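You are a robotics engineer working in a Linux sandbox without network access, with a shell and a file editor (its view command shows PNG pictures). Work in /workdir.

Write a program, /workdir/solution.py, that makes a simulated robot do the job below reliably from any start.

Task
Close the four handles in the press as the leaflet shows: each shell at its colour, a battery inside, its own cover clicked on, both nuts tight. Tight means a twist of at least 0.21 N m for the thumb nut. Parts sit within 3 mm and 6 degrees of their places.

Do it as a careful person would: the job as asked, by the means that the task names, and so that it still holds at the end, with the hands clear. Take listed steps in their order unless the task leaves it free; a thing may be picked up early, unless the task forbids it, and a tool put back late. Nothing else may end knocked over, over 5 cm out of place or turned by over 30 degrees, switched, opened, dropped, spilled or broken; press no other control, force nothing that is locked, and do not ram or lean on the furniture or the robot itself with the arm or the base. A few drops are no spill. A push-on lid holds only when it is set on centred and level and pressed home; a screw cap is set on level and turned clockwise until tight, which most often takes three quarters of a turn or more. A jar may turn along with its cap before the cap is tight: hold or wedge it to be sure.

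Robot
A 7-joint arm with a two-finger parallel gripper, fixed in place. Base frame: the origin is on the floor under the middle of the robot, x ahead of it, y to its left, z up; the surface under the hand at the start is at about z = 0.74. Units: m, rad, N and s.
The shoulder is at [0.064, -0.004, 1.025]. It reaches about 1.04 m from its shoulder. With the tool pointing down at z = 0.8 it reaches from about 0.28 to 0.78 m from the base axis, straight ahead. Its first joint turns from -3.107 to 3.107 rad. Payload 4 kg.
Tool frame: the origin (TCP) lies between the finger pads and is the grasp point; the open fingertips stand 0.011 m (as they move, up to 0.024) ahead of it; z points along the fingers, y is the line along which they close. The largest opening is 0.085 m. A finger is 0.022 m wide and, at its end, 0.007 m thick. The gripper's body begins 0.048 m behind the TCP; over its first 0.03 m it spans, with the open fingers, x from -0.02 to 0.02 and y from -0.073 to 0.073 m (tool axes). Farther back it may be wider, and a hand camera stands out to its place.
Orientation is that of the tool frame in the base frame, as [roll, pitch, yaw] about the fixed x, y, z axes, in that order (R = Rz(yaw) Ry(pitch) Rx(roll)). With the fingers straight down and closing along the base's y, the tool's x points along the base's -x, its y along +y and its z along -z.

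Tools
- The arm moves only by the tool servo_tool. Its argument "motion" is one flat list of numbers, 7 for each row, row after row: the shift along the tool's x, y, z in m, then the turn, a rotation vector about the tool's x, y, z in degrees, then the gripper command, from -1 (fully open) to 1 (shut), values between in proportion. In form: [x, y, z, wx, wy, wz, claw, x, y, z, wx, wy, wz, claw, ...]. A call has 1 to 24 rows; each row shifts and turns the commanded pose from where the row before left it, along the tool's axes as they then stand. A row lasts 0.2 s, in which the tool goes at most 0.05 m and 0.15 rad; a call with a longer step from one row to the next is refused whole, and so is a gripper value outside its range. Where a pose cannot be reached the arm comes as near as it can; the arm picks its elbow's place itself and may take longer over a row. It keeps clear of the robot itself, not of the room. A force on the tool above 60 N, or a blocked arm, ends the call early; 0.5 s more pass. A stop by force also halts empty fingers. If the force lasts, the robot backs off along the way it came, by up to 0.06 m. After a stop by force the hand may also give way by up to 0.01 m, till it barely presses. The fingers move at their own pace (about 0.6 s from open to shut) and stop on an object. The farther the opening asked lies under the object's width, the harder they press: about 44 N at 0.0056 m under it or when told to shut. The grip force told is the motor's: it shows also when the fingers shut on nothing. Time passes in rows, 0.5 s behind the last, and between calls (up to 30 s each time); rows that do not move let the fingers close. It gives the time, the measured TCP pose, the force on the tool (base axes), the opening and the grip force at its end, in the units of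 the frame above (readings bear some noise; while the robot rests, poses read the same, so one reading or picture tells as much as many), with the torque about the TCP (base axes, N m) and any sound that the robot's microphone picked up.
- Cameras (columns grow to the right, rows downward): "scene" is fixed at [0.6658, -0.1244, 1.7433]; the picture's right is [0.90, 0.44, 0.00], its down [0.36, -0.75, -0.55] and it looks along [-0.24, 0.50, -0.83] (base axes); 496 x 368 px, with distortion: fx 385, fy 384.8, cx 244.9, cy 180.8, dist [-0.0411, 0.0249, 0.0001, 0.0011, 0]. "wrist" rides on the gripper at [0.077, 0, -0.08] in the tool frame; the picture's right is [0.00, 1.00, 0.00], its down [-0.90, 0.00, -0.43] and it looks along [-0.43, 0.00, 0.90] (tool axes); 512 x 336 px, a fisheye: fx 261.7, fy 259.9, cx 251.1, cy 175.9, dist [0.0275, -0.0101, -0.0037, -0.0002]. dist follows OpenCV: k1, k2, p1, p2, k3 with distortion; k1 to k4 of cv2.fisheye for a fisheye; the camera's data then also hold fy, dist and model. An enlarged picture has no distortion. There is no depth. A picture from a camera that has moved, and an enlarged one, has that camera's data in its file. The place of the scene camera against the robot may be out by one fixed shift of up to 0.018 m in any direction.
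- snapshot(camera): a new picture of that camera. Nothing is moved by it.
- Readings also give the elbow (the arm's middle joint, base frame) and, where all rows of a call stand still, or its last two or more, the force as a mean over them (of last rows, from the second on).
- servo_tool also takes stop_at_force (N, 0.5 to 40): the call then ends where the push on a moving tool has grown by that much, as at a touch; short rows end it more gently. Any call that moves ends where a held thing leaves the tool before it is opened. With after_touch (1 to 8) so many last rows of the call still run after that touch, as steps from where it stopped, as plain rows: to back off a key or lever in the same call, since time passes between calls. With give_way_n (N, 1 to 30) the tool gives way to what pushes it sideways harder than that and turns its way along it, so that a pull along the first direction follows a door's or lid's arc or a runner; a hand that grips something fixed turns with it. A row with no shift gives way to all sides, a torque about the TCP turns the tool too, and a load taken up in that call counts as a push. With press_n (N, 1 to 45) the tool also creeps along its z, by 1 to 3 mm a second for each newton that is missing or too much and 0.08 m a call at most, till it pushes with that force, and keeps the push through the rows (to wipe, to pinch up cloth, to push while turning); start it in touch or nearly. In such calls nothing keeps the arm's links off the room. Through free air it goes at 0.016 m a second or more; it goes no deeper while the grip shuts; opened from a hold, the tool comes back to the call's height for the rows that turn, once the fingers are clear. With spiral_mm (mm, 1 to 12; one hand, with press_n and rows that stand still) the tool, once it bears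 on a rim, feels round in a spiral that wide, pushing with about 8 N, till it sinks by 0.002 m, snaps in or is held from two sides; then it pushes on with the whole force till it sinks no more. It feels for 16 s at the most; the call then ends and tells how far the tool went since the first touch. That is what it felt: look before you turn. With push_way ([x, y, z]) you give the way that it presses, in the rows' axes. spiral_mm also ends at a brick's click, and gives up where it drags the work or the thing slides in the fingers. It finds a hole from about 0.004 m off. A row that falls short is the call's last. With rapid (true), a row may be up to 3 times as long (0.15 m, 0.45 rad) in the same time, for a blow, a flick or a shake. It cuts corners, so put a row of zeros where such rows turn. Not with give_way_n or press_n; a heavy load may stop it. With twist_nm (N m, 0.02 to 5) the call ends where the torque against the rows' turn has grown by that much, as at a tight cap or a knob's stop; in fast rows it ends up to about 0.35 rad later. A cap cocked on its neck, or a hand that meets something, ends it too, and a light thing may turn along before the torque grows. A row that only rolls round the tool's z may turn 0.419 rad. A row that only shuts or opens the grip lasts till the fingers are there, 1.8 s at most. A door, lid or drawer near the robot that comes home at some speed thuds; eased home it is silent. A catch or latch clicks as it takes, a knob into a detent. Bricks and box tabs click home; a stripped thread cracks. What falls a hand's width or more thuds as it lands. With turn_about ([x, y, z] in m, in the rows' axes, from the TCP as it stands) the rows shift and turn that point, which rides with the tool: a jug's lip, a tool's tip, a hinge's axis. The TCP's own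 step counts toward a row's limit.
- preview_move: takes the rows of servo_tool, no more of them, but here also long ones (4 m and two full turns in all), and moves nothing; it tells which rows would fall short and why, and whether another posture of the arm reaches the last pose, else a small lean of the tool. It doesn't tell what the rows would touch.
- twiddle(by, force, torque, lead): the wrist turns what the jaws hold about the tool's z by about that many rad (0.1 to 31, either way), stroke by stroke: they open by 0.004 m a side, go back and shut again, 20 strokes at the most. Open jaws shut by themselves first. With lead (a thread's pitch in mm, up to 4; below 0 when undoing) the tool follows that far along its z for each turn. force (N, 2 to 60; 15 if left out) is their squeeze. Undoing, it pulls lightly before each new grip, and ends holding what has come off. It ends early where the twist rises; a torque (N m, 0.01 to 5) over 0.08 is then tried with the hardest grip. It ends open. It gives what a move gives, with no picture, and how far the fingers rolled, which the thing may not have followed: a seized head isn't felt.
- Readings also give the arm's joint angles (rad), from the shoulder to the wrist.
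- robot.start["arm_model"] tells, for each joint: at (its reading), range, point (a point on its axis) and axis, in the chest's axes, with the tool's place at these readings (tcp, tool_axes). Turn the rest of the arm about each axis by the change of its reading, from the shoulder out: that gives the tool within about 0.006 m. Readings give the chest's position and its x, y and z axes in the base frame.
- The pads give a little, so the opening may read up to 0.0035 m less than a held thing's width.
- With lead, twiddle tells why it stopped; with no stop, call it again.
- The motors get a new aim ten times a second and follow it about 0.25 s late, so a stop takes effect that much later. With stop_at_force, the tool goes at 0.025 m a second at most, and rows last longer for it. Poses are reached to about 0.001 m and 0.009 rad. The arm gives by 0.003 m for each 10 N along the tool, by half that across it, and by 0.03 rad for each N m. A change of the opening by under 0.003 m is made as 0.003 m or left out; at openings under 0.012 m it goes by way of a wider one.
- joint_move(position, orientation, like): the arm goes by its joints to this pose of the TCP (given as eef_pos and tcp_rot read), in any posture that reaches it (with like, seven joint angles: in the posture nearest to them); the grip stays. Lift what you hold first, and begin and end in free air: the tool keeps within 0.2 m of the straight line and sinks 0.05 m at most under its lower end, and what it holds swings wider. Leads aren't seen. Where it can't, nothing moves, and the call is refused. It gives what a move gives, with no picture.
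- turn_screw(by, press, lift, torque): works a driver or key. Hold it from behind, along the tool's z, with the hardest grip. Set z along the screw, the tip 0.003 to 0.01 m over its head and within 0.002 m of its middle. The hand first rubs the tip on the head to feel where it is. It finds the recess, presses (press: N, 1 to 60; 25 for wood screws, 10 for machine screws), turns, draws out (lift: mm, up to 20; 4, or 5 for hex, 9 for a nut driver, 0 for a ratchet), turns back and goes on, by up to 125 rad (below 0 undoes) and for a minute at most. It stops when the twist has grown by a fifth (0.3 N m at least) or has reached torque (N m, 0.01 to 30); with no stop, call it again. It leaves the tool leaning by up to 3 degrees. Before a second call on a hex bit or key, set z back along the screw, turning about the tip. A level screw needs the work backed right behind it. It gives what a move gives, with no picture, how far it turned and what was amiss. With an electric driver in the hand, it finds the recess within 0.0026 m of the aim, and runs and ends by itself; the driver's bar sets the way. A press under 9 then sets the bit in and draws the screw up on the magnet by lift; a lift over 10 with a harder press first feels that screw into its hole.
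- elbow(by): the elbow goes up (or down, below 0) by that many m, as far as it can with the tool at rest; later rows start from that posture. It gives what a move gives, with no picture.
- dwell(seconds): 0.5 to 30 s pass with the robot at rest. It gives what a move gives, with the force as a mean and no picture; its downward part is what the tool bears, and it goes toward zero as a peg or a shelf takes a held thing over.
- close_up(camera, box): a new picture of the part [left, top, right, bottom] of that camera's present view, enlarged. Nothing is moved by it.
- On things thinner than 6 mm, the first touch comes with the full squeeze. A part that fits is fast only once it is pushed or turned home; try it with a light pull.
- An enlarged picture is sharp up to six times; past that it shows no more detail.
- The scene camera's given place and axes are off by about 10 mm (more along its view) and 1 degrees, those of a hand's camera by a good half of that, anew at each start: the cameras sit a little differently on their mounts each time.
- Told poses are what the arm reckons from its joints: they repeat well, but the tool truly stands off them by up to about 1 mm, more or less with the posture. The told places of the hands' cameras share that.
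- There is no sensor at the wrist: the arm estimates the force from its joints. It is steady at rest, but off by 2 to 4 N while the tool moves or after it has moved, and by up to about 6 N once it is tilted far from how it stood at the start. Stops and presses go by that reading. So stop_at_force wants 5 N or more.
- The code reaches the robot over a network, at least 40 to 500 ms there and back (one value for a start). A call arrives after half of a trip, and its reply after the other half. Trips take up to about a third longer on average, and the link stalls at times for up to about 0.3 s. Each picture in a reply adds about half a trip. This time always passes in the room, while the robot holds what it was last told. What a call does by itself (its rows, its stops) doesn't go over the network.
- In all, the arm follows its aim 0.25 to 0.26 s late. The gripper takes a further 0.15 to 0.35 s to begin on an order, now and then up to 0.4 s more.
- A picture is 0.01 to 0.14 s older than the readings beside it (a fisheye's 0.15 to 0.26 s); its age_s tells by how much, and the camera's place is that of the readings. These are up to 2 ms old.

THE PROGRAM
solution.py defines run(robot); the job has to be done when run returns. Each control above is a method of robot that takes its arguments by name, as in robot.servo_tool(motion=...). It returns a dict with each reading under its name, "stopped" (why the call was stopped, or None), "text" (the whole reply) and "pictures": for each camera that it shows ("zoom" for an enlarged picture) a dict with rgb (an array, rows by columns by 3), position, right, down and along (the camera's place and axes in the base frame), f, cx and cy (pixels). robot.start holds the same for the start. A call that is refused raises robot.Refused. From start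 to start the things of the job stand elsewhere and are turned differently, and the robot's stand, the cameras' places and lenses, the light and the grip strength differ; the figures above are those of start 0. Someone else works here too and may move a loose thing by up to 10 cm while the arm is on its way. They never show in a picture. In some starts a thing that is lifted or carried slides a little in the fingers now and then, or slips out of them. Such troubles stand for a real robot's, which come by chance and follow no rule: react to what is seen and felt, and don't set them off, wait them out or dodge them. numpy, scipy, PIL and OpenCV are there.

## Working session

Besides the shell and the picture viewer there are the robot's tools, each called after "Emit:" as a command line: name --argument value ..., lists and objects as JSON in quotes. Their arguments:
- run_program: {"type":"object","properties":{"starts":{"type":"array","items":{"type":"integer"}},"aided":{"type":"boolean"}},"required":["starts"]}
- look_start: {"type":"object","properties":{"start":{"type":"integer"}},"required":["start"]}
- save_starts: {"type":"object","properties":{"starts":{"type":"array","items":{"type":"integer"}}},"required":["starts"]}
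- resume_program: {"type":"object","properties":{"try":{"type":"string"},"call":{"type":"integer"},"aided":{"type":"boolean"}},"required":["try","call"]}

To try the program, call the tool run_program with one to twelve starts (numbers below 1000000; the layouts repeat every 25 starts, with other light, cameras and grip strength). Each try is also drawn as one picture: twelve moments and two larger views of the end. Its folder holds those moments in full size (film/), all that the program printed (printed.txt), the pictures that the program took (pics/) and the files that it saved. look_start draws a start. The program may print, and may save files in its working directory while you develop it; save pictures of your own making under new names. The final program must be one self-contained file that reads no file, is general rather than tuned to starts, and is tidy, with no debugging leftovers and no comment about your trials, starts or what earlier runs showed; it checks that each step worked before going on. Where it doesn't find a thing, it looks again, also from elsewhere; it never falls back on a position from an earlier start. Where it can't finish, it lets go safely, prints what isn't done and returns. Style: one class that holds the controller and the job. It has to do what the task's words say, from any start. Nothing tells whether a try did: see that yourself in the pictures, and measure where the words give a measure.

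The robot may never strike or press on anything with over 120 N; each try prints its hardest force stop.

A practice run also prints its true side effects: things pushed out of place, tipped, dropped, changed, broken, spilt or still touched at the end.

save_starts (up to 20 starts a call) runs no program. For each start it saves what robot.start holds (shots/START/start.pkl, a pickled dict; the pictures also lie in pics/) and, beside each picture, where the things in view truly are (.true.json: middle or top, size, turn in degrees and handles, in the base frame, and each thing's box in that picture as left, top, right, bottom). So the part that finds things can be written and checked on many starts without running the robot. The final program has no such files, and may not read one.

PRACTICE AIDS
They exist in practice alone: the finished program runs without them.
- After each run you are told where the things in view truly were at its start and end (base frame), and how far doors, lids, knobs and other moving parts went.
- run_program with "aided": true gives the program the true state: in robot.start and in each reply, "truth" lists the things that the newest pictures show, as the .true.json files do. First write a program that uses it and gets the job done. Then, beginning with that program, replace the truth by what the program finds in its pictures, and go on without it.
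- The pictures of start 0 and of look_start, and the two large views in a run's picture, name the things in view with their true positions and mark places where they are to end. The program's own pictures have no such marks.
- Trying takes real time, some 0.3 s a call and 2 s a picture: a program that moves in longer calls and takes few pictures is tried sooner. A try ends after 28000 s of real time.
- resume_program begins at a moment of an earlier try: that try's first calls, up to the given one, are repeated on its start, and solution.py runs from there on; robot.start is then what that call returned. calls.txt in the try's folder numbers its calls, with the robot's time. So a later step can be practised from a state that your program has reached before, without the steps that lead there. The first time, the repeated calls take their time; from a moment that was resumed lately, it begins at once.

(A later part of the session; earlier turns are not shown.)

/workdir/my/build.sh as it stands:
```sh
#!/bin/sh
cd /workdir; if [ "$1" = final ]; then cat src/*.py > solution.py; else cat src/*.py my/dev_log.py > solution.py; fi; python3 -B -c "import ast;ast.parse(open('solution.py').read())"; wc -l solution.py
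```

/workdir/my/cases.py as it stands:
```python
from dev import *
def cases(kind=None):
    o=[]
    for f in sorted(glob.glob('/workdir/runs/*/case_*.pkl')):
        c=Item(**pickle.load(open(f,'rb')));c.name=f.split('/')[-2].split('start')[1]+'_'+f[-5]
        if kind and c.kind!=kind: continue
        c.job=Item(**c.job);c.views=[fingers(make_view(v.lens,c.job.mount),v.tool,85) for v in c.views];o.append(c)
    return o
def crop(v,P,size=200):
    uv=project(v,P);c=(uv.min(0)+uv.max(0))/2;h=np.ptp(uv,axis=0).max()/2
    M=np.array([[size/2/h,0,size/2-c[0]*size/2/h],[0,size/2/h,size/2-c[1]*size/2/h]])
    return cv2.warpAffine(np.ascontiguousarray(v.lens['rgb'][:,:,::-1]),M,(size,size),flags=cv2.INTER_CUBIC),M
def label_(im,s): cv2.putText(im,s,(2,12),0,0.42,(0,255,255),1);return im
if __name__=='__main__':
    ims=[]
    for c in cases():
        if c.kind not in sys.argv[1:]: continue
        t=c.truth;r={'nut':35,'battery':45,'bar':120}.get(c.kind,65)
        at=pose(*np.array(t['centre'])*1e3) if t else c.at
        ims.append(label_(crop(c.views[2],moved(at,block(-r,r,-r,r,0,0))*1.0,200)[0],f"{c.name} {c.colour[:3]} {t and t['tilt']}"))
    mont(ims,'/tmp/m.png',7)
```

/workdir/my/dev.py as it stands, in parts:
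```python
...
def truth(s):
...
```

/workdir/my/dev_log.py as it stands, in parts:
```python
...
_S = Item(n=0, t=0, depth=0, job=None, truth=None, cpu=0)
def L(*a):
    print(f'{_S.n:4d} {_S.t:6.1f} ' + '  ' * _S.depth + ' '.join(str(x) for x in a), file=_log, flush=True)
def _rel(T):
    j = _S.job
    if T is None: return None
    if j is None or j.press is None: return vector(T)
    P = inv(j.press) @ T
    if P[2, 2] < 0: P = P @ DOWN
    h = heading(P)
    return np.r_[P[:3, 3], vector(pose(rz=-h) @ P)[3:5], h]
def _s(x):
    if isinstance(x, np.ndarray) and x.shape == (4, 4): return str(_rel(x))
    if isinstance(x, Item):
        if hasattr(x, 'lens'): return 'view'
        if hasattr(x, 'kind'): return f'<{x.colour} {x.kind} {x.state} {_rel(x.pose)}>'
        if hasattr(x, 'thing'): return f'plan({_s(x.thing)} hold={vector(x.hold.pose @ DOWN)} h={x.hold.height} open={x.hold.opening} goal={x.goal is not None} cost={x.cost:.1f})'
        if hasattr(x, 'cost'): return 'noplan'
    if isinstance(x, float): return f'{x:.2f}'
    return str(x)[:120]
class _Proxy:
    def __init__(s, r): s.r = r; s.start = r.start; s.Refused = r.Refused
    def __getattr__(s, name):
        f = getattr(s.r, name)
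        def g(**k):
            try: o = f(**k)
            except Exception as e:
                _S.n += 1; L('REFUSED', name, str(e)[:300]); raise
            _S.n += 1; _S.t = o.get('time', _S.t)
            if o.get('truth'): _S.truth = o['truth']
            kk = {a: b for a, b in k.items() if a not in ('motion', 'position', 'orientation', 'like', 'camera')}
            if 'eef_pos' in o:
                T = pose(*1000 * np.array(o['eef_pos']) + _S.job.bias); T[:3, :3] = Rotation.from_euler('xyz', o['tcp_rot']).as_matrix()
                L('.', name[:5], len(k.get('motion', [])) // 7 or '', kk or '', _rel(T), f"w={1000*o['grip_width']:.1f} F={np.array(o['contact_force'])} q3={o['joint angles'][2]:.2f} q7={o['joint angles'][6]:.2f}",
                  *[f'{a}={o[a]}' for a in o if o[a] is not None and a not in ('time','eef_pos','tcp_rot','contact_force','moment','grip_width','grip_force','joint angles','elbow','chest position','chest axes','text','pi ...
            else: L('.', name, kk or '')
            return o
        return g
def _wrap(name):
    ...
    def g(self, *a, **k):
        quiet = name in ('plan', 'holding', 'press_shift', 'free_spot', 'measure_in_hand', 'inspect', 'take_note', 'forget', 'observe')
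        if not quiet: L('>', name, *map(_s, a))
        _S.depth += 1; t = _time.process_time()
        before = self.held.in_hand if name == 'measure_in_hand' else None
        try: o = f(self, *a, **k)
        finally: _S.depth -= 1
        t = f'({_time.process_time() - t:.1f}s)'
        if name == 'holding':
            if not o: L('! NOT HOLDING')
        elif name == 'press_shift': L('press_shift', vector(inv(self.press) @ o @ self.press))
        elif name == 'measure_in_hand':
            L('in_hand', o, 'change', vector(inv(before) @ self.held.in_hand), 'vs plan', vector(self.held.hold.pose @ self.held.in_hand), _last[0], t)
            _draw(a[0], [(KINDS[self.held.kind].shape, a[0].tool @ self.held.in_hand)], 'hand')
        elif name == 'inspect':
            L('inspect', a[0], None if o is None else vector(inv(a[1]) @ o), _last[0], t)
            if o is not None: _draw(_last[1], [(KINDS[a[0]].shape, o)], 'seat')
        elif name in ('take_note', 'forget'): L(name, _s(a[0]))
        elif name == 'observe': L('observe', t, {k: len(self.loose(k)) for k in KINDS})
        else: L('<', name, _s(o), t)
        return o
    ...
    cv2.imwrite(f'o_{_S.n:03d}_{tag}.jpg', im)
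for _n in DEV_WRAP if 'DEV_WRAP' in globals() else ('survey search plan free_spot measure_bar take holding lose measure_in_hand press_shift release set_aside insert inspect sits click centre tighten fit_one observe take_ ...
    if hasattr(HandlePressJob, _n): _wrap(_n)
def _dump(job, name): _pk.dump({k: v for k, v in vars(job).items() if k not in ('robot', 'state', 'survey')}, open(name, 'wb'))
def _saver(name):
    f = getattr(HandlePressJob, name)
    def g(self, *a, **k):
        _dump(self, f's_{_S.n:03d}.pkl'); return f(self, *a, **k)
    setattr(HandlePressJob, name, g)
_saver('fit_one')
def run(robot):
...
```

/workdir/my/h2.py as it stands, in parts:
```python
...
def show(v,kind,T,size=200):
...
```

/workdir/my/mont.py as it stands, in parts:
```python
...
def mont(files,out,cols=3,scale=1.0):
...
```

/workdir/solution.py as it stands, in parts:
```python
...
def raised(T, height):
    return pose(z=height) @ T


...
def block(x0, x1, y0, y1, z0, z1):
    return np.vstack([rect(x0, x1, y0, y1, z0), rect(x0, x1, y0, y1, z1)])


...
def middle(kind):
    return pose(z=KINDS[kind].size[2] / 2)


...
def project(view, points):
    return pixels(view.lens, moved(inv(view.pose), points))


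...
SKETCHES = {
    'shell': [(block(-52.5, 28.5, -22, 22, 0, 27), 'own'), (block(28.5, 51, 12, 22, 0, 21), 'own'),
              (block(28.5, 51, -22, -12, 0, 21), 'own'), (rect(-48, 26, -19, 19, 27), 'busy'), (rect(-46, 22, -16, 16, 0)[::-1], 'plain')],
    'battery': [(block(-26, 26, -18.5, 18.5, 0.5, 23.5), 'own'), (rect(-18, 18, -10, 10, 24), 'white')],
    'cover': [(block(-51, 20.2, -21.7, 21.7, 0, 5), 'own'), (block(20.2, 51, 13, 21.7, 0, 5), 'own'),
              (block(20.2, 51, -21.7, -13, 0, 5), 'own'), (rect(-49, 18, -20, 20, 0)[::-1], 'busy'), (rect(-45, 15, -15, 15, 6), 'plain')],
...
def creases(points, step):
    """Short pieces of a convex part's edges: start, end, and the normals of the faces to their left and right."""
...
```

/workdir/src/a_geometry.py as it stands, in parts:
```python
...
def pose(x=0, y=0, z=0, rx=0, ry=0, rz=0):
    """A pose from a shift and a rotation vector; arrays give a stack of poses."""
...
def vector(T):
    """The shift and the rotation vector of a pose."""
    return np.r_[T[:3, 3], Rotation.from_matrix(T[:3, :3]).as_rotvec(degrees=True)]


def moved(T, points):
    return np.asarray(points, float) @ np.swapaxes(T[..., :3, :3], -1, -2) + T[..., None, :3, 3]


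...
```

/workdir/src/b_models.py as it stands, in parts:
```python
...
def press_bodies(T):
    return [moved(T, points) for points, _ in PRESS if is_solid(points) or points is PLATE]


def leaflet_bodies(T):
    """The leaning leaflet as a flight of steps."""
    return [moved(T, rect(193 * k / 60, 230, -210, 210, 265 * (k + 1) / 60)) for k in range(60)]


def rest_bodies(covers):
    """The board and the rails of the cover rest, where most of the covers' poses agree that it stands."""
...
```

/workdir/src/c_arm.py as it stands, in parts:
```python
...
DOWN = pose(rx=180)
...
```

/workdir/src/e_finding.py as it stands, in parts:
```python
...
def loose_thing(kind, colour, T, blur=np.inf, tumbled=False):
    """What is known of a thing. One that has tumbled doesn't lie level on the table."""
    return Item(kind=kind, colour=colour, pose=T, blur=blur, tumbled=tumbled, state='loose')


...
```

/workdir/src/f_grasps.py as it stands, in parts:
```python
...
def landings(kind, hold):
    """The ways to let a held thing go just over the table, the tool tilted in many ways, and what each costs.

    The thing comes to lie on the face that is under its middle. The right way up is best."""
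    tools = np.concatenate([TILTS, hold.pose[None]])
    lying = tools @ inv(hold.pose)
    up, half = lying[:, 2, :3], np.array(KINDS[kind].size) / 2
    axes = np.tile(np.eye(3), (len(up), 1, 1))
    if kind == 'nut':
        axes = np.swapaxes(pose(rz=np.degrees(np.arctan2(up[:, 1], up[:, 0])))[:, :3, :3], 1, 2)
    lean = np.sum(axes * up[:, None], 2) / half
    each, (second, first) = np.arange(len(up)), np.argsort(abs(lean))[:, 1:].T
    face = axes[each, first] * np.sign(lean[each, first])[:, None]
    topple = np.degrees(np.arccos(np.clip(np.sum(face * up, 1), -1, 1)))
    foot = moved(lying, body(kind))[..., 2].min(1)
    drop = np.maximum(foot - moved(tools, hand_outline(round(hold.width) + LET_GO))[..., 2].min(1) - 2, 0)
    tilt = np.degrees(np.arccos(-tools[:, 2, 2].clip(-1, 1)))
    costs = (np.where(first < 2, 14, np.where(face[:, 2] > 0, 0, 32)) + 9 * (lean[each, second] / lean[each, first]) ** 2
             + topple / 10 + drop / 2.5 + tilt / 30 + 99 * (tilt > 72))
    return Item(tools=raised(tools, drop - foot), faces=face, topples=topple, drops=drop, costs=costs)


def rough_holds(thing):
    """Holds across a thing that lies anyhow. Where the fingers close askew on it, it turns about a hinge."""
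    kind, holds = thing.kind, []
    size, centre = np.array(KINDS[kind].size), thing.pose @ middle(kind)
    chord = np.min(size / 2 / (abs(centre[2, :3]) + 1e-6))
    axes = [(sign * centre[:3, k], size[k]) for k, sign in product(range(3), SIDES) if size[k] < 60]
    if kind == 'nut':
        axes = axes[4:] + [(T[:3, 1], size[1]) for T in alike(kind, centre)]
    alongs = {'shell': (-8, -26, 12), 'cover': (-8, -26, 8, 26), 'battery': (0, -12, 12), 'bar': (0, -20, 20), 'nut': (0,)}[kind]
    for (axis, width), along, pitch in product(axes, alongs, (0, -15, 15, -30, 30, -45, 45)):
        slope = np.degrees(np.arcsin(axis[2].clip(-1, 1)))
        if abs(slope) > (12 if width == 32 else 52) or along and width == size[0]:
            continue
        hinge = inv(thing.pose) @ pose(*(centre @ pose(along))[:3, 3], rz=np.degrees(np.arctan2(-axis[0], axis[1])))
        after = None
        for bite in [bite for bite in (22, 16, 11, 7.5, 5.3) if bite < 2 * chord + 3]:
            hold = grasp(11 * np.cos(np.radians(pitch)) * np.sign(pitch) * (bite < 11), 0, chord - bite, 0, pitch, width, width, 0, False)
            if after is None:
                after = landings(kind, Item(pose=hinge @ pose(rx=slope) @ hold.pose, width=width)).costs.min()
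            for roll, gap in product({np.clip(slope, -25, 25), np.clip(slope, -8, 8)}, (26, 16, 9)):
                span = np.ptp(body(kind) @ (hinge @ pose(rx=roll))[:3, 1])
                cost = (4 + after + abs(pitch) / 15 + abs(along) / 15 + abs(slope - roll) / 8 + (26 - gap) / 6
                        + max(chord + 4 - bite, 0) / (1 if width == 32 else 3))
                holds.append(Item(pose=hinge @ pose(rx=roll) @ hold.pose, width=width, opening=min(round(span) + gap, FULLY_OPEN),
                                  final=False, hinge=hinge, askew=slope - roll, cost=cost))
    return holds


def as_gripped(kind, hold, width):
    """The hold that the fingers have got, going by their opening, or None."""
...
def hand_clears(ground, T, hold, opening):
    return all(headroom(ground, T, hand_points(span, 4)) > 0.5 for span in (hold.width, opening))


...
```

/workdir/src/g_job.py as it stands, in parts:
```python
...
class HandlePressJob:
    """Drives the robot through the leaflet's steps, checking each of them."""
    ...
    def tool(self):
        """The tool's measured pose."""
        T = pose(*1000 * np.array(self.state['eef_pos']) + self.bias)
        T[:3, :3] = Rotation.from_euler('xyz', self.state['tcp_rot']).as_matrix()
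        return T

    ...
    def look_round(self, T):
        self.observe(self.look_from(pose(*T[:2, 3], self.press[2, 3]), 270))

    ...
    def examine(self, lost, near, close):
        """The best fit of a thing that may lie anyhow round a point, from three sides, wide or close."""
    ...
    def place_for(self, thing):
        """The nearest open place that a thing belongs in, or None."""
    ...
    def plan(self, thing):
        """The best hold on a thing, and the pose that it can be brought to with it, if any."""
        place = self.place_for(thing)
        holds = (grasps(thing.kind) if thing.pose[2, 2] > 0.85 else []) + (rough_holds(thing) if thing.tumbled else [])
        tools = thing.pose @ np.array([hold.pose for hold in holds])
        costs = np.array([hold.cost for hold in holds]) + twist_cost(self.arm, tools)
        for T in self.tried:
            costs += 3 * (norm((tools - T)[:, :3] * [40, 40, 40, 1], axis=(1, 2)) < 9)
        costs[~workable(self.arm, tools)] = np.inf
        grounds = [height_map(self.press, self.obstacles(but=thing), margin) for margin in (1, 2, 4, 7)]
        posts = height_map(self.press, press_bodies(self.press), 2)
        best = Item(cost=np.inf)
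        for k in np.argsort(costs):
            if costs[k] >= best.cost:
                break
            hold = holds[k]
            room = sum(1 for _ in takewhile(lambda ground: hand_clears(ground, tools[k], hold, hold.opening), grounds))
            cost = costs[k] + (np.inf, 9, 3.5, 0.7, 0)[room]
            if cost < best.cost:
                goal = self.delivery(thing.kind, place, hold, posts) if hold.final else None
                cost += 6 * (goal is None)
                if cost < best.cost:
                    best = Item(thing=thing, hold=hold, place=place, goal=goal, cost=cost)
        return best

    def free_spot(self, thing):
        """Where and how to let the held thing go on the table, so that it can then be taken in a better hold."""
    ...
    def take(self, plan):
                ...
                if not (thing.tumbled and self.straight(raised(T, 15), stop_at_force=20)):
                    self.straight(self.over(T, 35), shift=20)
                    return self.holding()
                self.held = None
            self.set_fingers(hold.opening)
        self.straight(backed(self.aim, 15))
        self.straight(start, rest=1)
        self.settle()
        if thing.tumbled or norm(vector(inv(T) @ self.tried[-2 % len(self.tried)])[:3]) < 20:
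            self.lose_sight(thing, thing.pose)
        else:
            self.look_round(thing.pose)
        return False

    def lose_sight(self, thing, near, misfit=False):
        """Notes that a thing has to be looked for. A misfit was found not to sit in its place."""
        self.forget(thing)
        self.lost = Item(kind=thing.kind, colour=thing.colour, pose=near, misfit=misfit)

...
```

```bash
cd /workdir && cat > my/ed.py <<'E'
def edit(f,*pairs):
    s=open('/workdir/src/'+f).read()
    for a,b in pairs:
        assert s.count(a)==1,(f,a,s.count(a))
        s=s.replace(a,b)
    open('/workdir/src/'+f,'w').write(s)
def between(f,a,b,new):
    s=open('/workdir/src/'+f).read();i=s.index(a);j=s.index(b,i) if b else len(s)
    open('/workdir/src/'+f,'w').write(s[:i]+new+s[j:])
E
cd my && python3 -B - <<'E'
from ed import *
edit('g_job.py',('''        if thing.tumbled or norm(vector(inv(T) @ self.tried[-2 % len(self.tried)])[:3]) < 20:
            self.lose_sight(thing, thing.pose)
        else:
            self.look_round(thing.pose)
''','''        self.lose_sight(thing, thing.pose)
'''))
E
cat > h4.py <<'E'
from cases import *
from h2 import show
def as_job(c):
    j=HandlePressJob.__new__(HandlePressJob);vars(j).update(vars(c.job));j.tried=[];j.lost=None
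    for t in j.things:t.tumbled=False
    cov=[pose(*b.mean(0)+[0,0,9],rz=np.degrees(np.arctan2(*(b[1]-b[0])[1::-1]))) for b in j.fixtures if len(b)==4 and abs(norm(b[0]-b[1])-144)<1 and b[0,2]<750]
    j.rest=rest_bodies(cov);j.fixtures=press_bodies(j.press)+leaflet_bodies(j.leaflet)
    return j
def tl(T):
    R=(T@DOWN)[:3,:3];return 'roll %.0f pitch %.0f'%(np.degrees(np.arcsin(R[2,1])),np.degrees(np.arctan2(R[2,0],R[2,2])))
ims=[]
for c in cases():
    if c.name not in sys.argv[1:]: continue
    j=as_job(c);vs=iter(c.views[1:]);j.travel=lambda T:None;j.look=lambda *a:next(vs);t0=time.time()
    fit=j.examine(Item(kind=c.kind,colour=c.colour),c.at,c.kind!='bar' and c.name!='52_1');T=fit.pose;t1=time.time()
    ims+=[label_(show(v,c.kind,T),c.name) for v in c.views[1:3]]
    th=loose_thing(c.kind,c.colour,T,0,True);j.things.append(th)
    if j.place_for(th) is None: continue
    p=j.plan(th);t2=time.time()
    print(c.name,c.kind,'%.2f'%fit.score,'tilt %.0f/%d'%(np.degrees(np.arccos(T[2,2])),c.truth['tilt']),'%.1fs'%(t1-t0),'cost %.1f'%p.cost,'%.1fs'%(t2-t1),end=' ')
    if p.cost==np.inf: print();continue
    print('rough' if p.hold.hinge is not None else 'regular','goal' if p.goal is not None else '',tl(T@p.hold.pose),'w',p.hold.width,p.hold.opening,end=' -> ')
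    got=as_gripped(c.kind,p.hold,p.hold.width-1);th.hold=got;th.in_hand=inv(got.pose);th.state='held';j.held=th
    s=j.free_spot(th)
    print(None if s is None else (tl(s.tool),'held tilt %.0f'%np.degrees(np.arccos((s.tool@th.in_hand)[2,2])),'then %.0f'%np.degrees(np.arccos(s.lying[2,2].clip(-1,1))),np.round(moved(inv(j.press),s.lying[:3,3])[0]),'drop %.0f'%s.drop),'%.1fs'%(time.time()-t2))
mont(ims,'/tmp/m.png',8)
E
python3 h4.py 51_0 51_3 51_4 52_0 52_1 52_2 52_3 54_0 54_1 55_0 55_1 56_0 56_1 56_2 58_1 58_2 58_3 58_5 58_6 60_0 60_1 60_2
```

```text
51_0 shell 1.30 tilt 13/13 3.6s cost 4.3 0.5s regular goal roll 0 pitch -5 w 44 64 -> ('roll -0 pitch 8', 'held tilt 0', 'then 0', array([ 60., 240., -14.]), 'drop 0') 0.8s
51_3 nut 1.19 tilt 90/90 2.4s cost 19.1 0.4s rough  roll 0 pitch -15 w 17 43 -> ('roll -48 pitch 0', 'held tilt 42', 'then 0', array([-40., 240., -13.]), 'drop 0') 0.6s
51_4 bar 1.63 tilt 177/51 3.9s cost 22.4 0.2s rough  roll -3 pitch -45 w 22 48 -> ('roll -0 pitch 70', 'held tilt 65', 'then 0', array([-200.,  140.,  -14.]), 'drop 0') 1.1s
52_0 cover 1.04 tilt 18/12 3.2s cost 9.2 0.3s regular goal roll 18 pitch 7 w 44 62 -> ('roll -0 pitch 8', 'held tilt nan', 'then 0', array([-120.,  200.,  -14.]), 'drop 0') 0.6s
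52_1 nut 1.14 tilt 3/0 4.2s cost 3.8 0.5s regular goal roll -1 pitch -3 w 32 52 -> ('roll -0 pitch -0', 'held tilt nan', 'then 0', array([-120., -140.,  -14.]), 'drop 0') 0.3s
52_2 bar 1.10 tilt 90/90 4.5s cost 17.1 0.3s rough  roll 0 pitch 0 w 17 43 -> ('roll 62 pitch 40', 'held tilt 28', 'then 0', array([-40., 300., -14.]), 'drop 0') 0.9s
52_3 cover 1.32 tilt 6/5 3.3s cost inf 0.2s 
54_0 battery 1.18 tilt 2/2 2.0s cost 0.1 0.3s regular goal roll 2 pitch 2 w 38 58 -> ('roll -0 pitch 0', 'held tilt 0', 'then 0', array([120., -60., -14.]), 'drop 0') 0.4s
54_1 cover 1.33 tilt 1/0 3.0s cost 13.8 0.2s rough  roll 1 pitch 15 w 44 70 -> ('roll -0 pitch 15', 'held tilt 0', 'then 0', array([ -60., -400.,  -14.]), 'drop 0') 0.4s
55_0 battery 0.91 tilt 89/87 2.0s cost 17.5 0.3s rough  roll -24 pitch 45 w 53 79 -> ('roll -0 pitch -44', 'held tilt 0', 'then 0', array([-160.,   40.,  -14.]), 'drop 0') 0.3s
55_1 cover 1.39 tilt 10/11 3.2s cost 4.0 0.2s regular goal roll -3 pitch -2 w 44 62 -> ('roll -0 pitch 8', 'held tilt 0', 'then 0', array([-140.,   60.,  -14.]), 'drop 0') 0.5s
56_0 cover 1.19 tilt 14/12 3.2s cost 7.6 0.2s regular goal roll -14 pitch 15 w 44 51 -> ('roll -0 pitch 15', 'held tilt 0', 'then 0', array([-140.,   40.,  -14.]), 'drop 0') 0.4s
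56_1 nut 0.93 tilt 24/26 2.8s cost 0.7 0.3s regular goal roll -2 pitch -24 w 32 52 -> ('roll -0 pitch 0', 'held tilt 0', 'then 0', array([-140., -180.,  -14.]), 'drop 0') 0.3s
56_2 bar 1.68 tilt 143/136 4.1s cost 26.3 0.4s rough  roll -25 pitch -45 w 22 64 -> ('roll -0 pitch 70', 'held tilt 79', 'then 0', array([-100.,  220.,  -14.]), 'drop 0') 0.8s
58_1 cover 1.39 tilt 26/26 3.2s cost 21.9 0.2s regular  roll 17 pitch 50 w 44 51 -> ('roll -0 pitch 30', 'held tilt 0', 'then 0', array([-120.,  220.,  -14.]), 'drop 0') 0.3s
58_2 nut 1.82 tilt 136/139 2.5s cost 27.3 0.2s rough  roll 4 pitch 15 w 32 58 -> ('roll -0 pitch 60', 'held tilt 92', 'then 90', array([ 92., 258.,   2.]), 'drop 0') 0.3s
58_3 bar 1.12 tilt 91/90 4.2s cost 16.4 0.4s rough  roll -1 pitch 0 w 17 43 -> ('roll 62 pitch 40', 'held tilt 28', 'then 0', array([-40., 260., -14.]), 'drop 0') 1.3s
58_5 cover 1.44 tilt 4/0 3.2s cost inf 0.2s 
58_6 nut 1.45 tilt 91/90 2.5s cost 14.2 0.2s rough  roll 1 pitch -30 w 32 58 -> ('roll -0 pitch 61', 'held tilt 0', 'then 0', array([-60., 340., -14.]), 'drop 0') 0.2s
60_0 cover 1.24 tilt 0/4 3.3s cost 3.6 0.1s regular goal roll -0 pitch 0 w 44 62 -> ('roll -0 pitch 0', 'held tilt 0', 'then 0', array([-140.,  -20.,  -14.]), 'drop 0') 0.4s
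60_1 nut 1.83 tilt 178/180 2.3s cost 28.6 0.8s rough  roll -1 pitch -30 w 32 58 -> ('roll -0 pitch 60', 'held tilt 92', 'then 90', array([-24., 393.,   3.]), 'drop 0') 0.2s
60_2 bar 1.54 tilt 172/166 4.1s cost 23.7 0.2s rough  roll -7 pitch -45 w 22 48 -> ('roll -0 pitch 70', 'held tilt 61', 'then 0', array([-20., 240., -14.]), 'drop 0') 0.8s/workdir/my/h4.py:25: RuntimeWarning: invalid value encountered in arccos
  print(None if s is None else (tl(s.tool),'held tilt %.0f'%np.degrees(np.arccos((s.tool@th.in_hand)[2,2])),'then %.0f'%np.degrees(np.arccos(s.lying[2,2].clip(-1,1))),np.round(moved(inv(j.press),s.lying[:3,3])[0]),'drop %.0f'%s.drop),'%.1fs'%(time.time()-t2))
```

```bash
cd /workdir/my && python3 -B - <<'E'
from ed import *
edit('f_grasps.py',("product(axes, alongs, (0, -15, 15, -30, 30, -45, 45)):","product(axes, alongs, (0,) if kind == 'bar' else (0, -15, 15, -30, 30, -45, 45)):"),
("""    tilt = np.degrees(np.arccos(-tools[:, 2, 2].clip(-1, 1)))
""","""    fall = (lying @ middle(kind))[:, 2, 3] - foot - half[first]
    tilt = np.degrees(np.arccos(-tools[:, 2, 2].clip(-1, 1)))
"""),("+ topple / 10 + drop / 2.5","+ topple / 15 + fall / 5 + drop / 2.5"))
edit('g_job.py',("""            cost = costs[k] + (np.inf, 9, 3.5, 0.7, 0)[room]
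""","""            grazes = thing.tumbled and not room and hand_clears(grounds[0], raised(tools[k], 2.5), hold, hold.opening)
            cost = costs[k] + (16 if grazes else np.inf, 9, 3.5, 0.7, 0)[room]
"""))
s=open('dev_log.py').read()
s=s.replace("""            try: o = f(**k)
""","""            try: o = _drop(f, k) if name == 'servo_tool' and 'DROP_P' in globals() else f(**k)
""")
s=s.replace("class _Proxy:","""_D = Item(thing=None, at=None, rnd=None)
def _drop(f, k):
    j = _S.job
    if _D.rnd is None: _D.rnd = np.random.default_rng(int(j.robot.start['pictures']['scene']['rgb'].astype(int).sum()) if 'scene' in j.robot.start['pictures'] else 1)
    if j.held is None: _D.thing = None
    elif j.held is not _D.thing:
        _D.thing = j.held; p = DROP_P[j.held.kind] * (0.2 if j.held.tumbled else 1)
        _D.at = _S.t + _D.rnd.uniform(0.8, 6.5) if _D.rnd.random() < p else None
    if j.held is None or _D.at is None or len(k) > 1: return f(**k)
    rows = np.reshape(k['motion'], (-1, 7)).copy(); r = max(int((_D.at - _S.t) / 0.2), 0)
    if r >= len(rows) or not rows[r:, :3].any(): return f(**k)
    _D.at = None; rows = rows[:r + 3]; rows[r:, 6] = 1 - 2 * min(j.held.hold.width + 14, 85) / 85
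    f(motion=rows.ravel().tolist()); o = dict(f(motion=[0, 0, 0, 0, 0, 0, rows[-1, 6]] * 3)); o['stopped'] = 'FORCED DROP: it left the tool'
    return o
def _true(kind, colour, T):
    tr = [x for x in (_S.truth or []) if kind in x['name'].replace('cover rest', '') and (colour in ('black', 'red') or colour in x['name'])]
    return min(tr, key=lambda x: norm(np.array(x['centre']) * 1e3 - T[:3, 3])) if tr else None
def _sketch(v, kind, T, size=260):
    r = {'nut': 45, 'battery': 55, 'bar': 170}.get(kind, 75)
    uv = project(v, moved(pose(*T[:3, 3]), block(-r, r, -r, r, 0, 0))); c = (uv.min(0) + uv.max(0)) / 2; h = np.ptp(uv, axis=0).max() / 2
    M = np.array([[size / 2 / h, 0, size / 2 - c[0] * size / 2 / h], [0, size / 2 / h, size / 2 - c[1] * size / 2 / h]])
    im = cv2.warpAffine(np.ascontiguousarray(v.lens['rgb'][:, :, ::-1]), M, (size, size), flags=cv2.INTER_CUBIC)
    for P, look in SKETCHES[kind]:
        pc = creases(P, 8); eye = (inv(T) @ v.pose)[:3, 3]
        l, r_ = (pc[:, k] @ eye > np.sum(pc[:, 0] * pc[:, k], 1) + 1e-6 for k in (2, 3))
        for p in pc[l != r_]:
            cv2.polylines(im, [np.int32((project(v, moved(T, p[:2])) @ M[:, :2].T + M[:, 2]) * 16)], False, {'own': (0, 0, 255), 'plain': (255, 255, 0)}.get(look, (255, 0, 255)), 1, cv2.LINE_AA, 4)
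    return im
def _examined(self, lost, near, close, o):
    mid = o.pose @ middle(lost.kind); t = _true(lost.kind, lost.colour, mid)
    L('EXAMINE', 'close' if close else 'wide', lost.colour, lost.kind, f'score={o.score:.2f}', moved(inv(self.press), mid[:3, 3])[0], f'tilt={np.degrees(np.arccos(o.pose[2, 2].clip(-1, 1))):.0f}',
      *([] if not t else ['TRUE err', mid[:3, 3] - np.array(t['centre']) * 1e3, 'tilt', t.get('tilt', 0)]))
    if close: cv2.imwrite(f'x_{_S.n:03d}.jpg', np.hstack([_sketch(v, lost.kind, o.pose) for v in o.views]))
    _pk.dump(dict(lost=lost, near=near, close=close, pose=o.pose, score=o.score, truth=_S.truth, views=[Item(lens=v.lens, tool=v.tool) for v in o.views],
                  job={k: v for k, v in vars(self).items() if k not in ('robot', 'state', 'survey')}), open(f'x_{_S.n:03d}.pkl', 'wb'))
class _Proxy:""")
s=s.replace("'take_note', 'forget', 'observe')\n","'take_note', 'forget', 'observe', 'examine')\n")
s=s.replace("        elif name in ('take_note', 'forget')","""        elif name == 'examine': _examined(self, a[0], a[1], k['close'], o)
        elif name == 'free_spot': L('free_spot', None if o is None else (_rel(o.tool), 'lying', _rel(o.lying), 'up', round(o.lying[2, 2], 2), 'drop', round(o.drop), o.gentle), t)
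        elif name in ('take_note', 'forget')""")
s=s.replace("survey search plan free_spot measure_bar take holding lose measure_in_hand","survey hunt examine recover finish start_thread plan free_spot take holding measure_in_hand")
s=s.replace("hold={vector(x.hold.pose @ DOWN)} h={x.hold.height} open=","hold={vector(x.hold.pose @ DOWN)} {\"rough\" if x.hold.hinge is not None else x.hold.height} w={x.hold.width} open=")
s=s.replace("if hasattr(x, 'kind'): return f'<{x.colour} {x.kind} {x.state} {_rel(x.pose)}>'","if hasattr(x, 'kind'): return f'<{x.colour} {x.kind} {getattr(x, \"state\", \"lost\")}{\" tumbled\" * getattr(x, \"tumbled\", 0)} {_rel(x.pose)}>'")
s=s.replace("_saver('fit_one')","_saver('fit_all'); _saver('fit_one'); _saver('recover')")
s=s.replace("def _saver(name):\n    f = getattr(HandlePressJob, name)\n    def g(self, *a, **k):\n        _dump(self, f's_{_S.n:03d}.pkl'); return f(self, *a, **k)","def _saver(name):\n    f = getattr(HandlePressJob, name)\n    def g(self, *a, **k):\n        _dump(self, f's_{_S.n:03d}.pkl'); return f(self, *a, **k)")
open('dev_log.py','w').write(s)
E
python3 h4.py 51_4 52_2 52_3 56_2 58_3 58_5 2>&1 | cut -c1-250; cd ..; my/build.sh; echo "DROP_P = dict(shell=0.35, battery=0.35, cover=0.35, bar=0.4, nut=0.5)" >> solution.py
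```

```text
/workdir/my/h4.py:25: RuntimeWarning: invalid value encountered in arccos
  print(None if s is None else (tl(s.tool),'held tilt %.0f'%np.degrees(np.arccos((s.tool@th.in_hand)[2,2])),'then %.0f'%np.degrees(np.arccos(s.lying[2,2].clip(-1,1))),np.round(moved(inv(j.press),s.lying[:3,3])[0]),'drop %.0f'%s.drop),'%.1fs'%(time.ti
51_4 bar 1.63 tilt 177/51 4.3s cost 38.9 0.2s rough  roll 3 pitch 0 w 22 48 -> ('roll -62 pitch -10', 'held tilt 118', 'then 90', array([-57., 332.,  -3.]), 'drop 4') 1.0s
52_2 bar 1.10 tilt 90/90 4.1s cost 22.7 0.1s rough  roll 0 pitch 0 w 17 43 -> ('roll 62 pitch 10', 'held tilt 28', 'then 0', array([-40., 300., -14.]), 'drop 0') 0.8s
52_3 cover 1.32 tilt 6/5 3.5s cost 18.3 0.2s regular goal roll 5 pitch -0 w 44 62 -> ('roll -0 pitch 0', 'held tilt nan', 'then 0', array([-140., -160.,  -14.]), 'drop 0') 0.5s
56_2 bar 1.68 tilt 143/136 4.5s cost 43.9 0.2s rough  roll -8 pitch -0 w 22 85 -> ('roll 62 pitch 0', 'held tilt 117', 'then 90', array([-107.,  244.,   -3.]), 'drop 0') 0.8s
58_3 bar 1.12 tilt 91/90 4.1s cost 22.0 0.2s rough  roll -1 pitch 0 w 17 43 -> ('roll 48 pitch 0', 'held tilt 42', 'then 0', array([-180.,  120.,  -14.]), 'drop 2') 0.9s
58_5 cover 1.44 tilt 4/0 3.2s cost 19.4 0.3s regular goal roll -3 pitch -1 w 44 62 -> ('roll -0 pitch 0', 'held tilt 0', 'then 0', array([-140.,  240.,  -14.]), 'drop 0') 0.5s
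1859 solution.py
```

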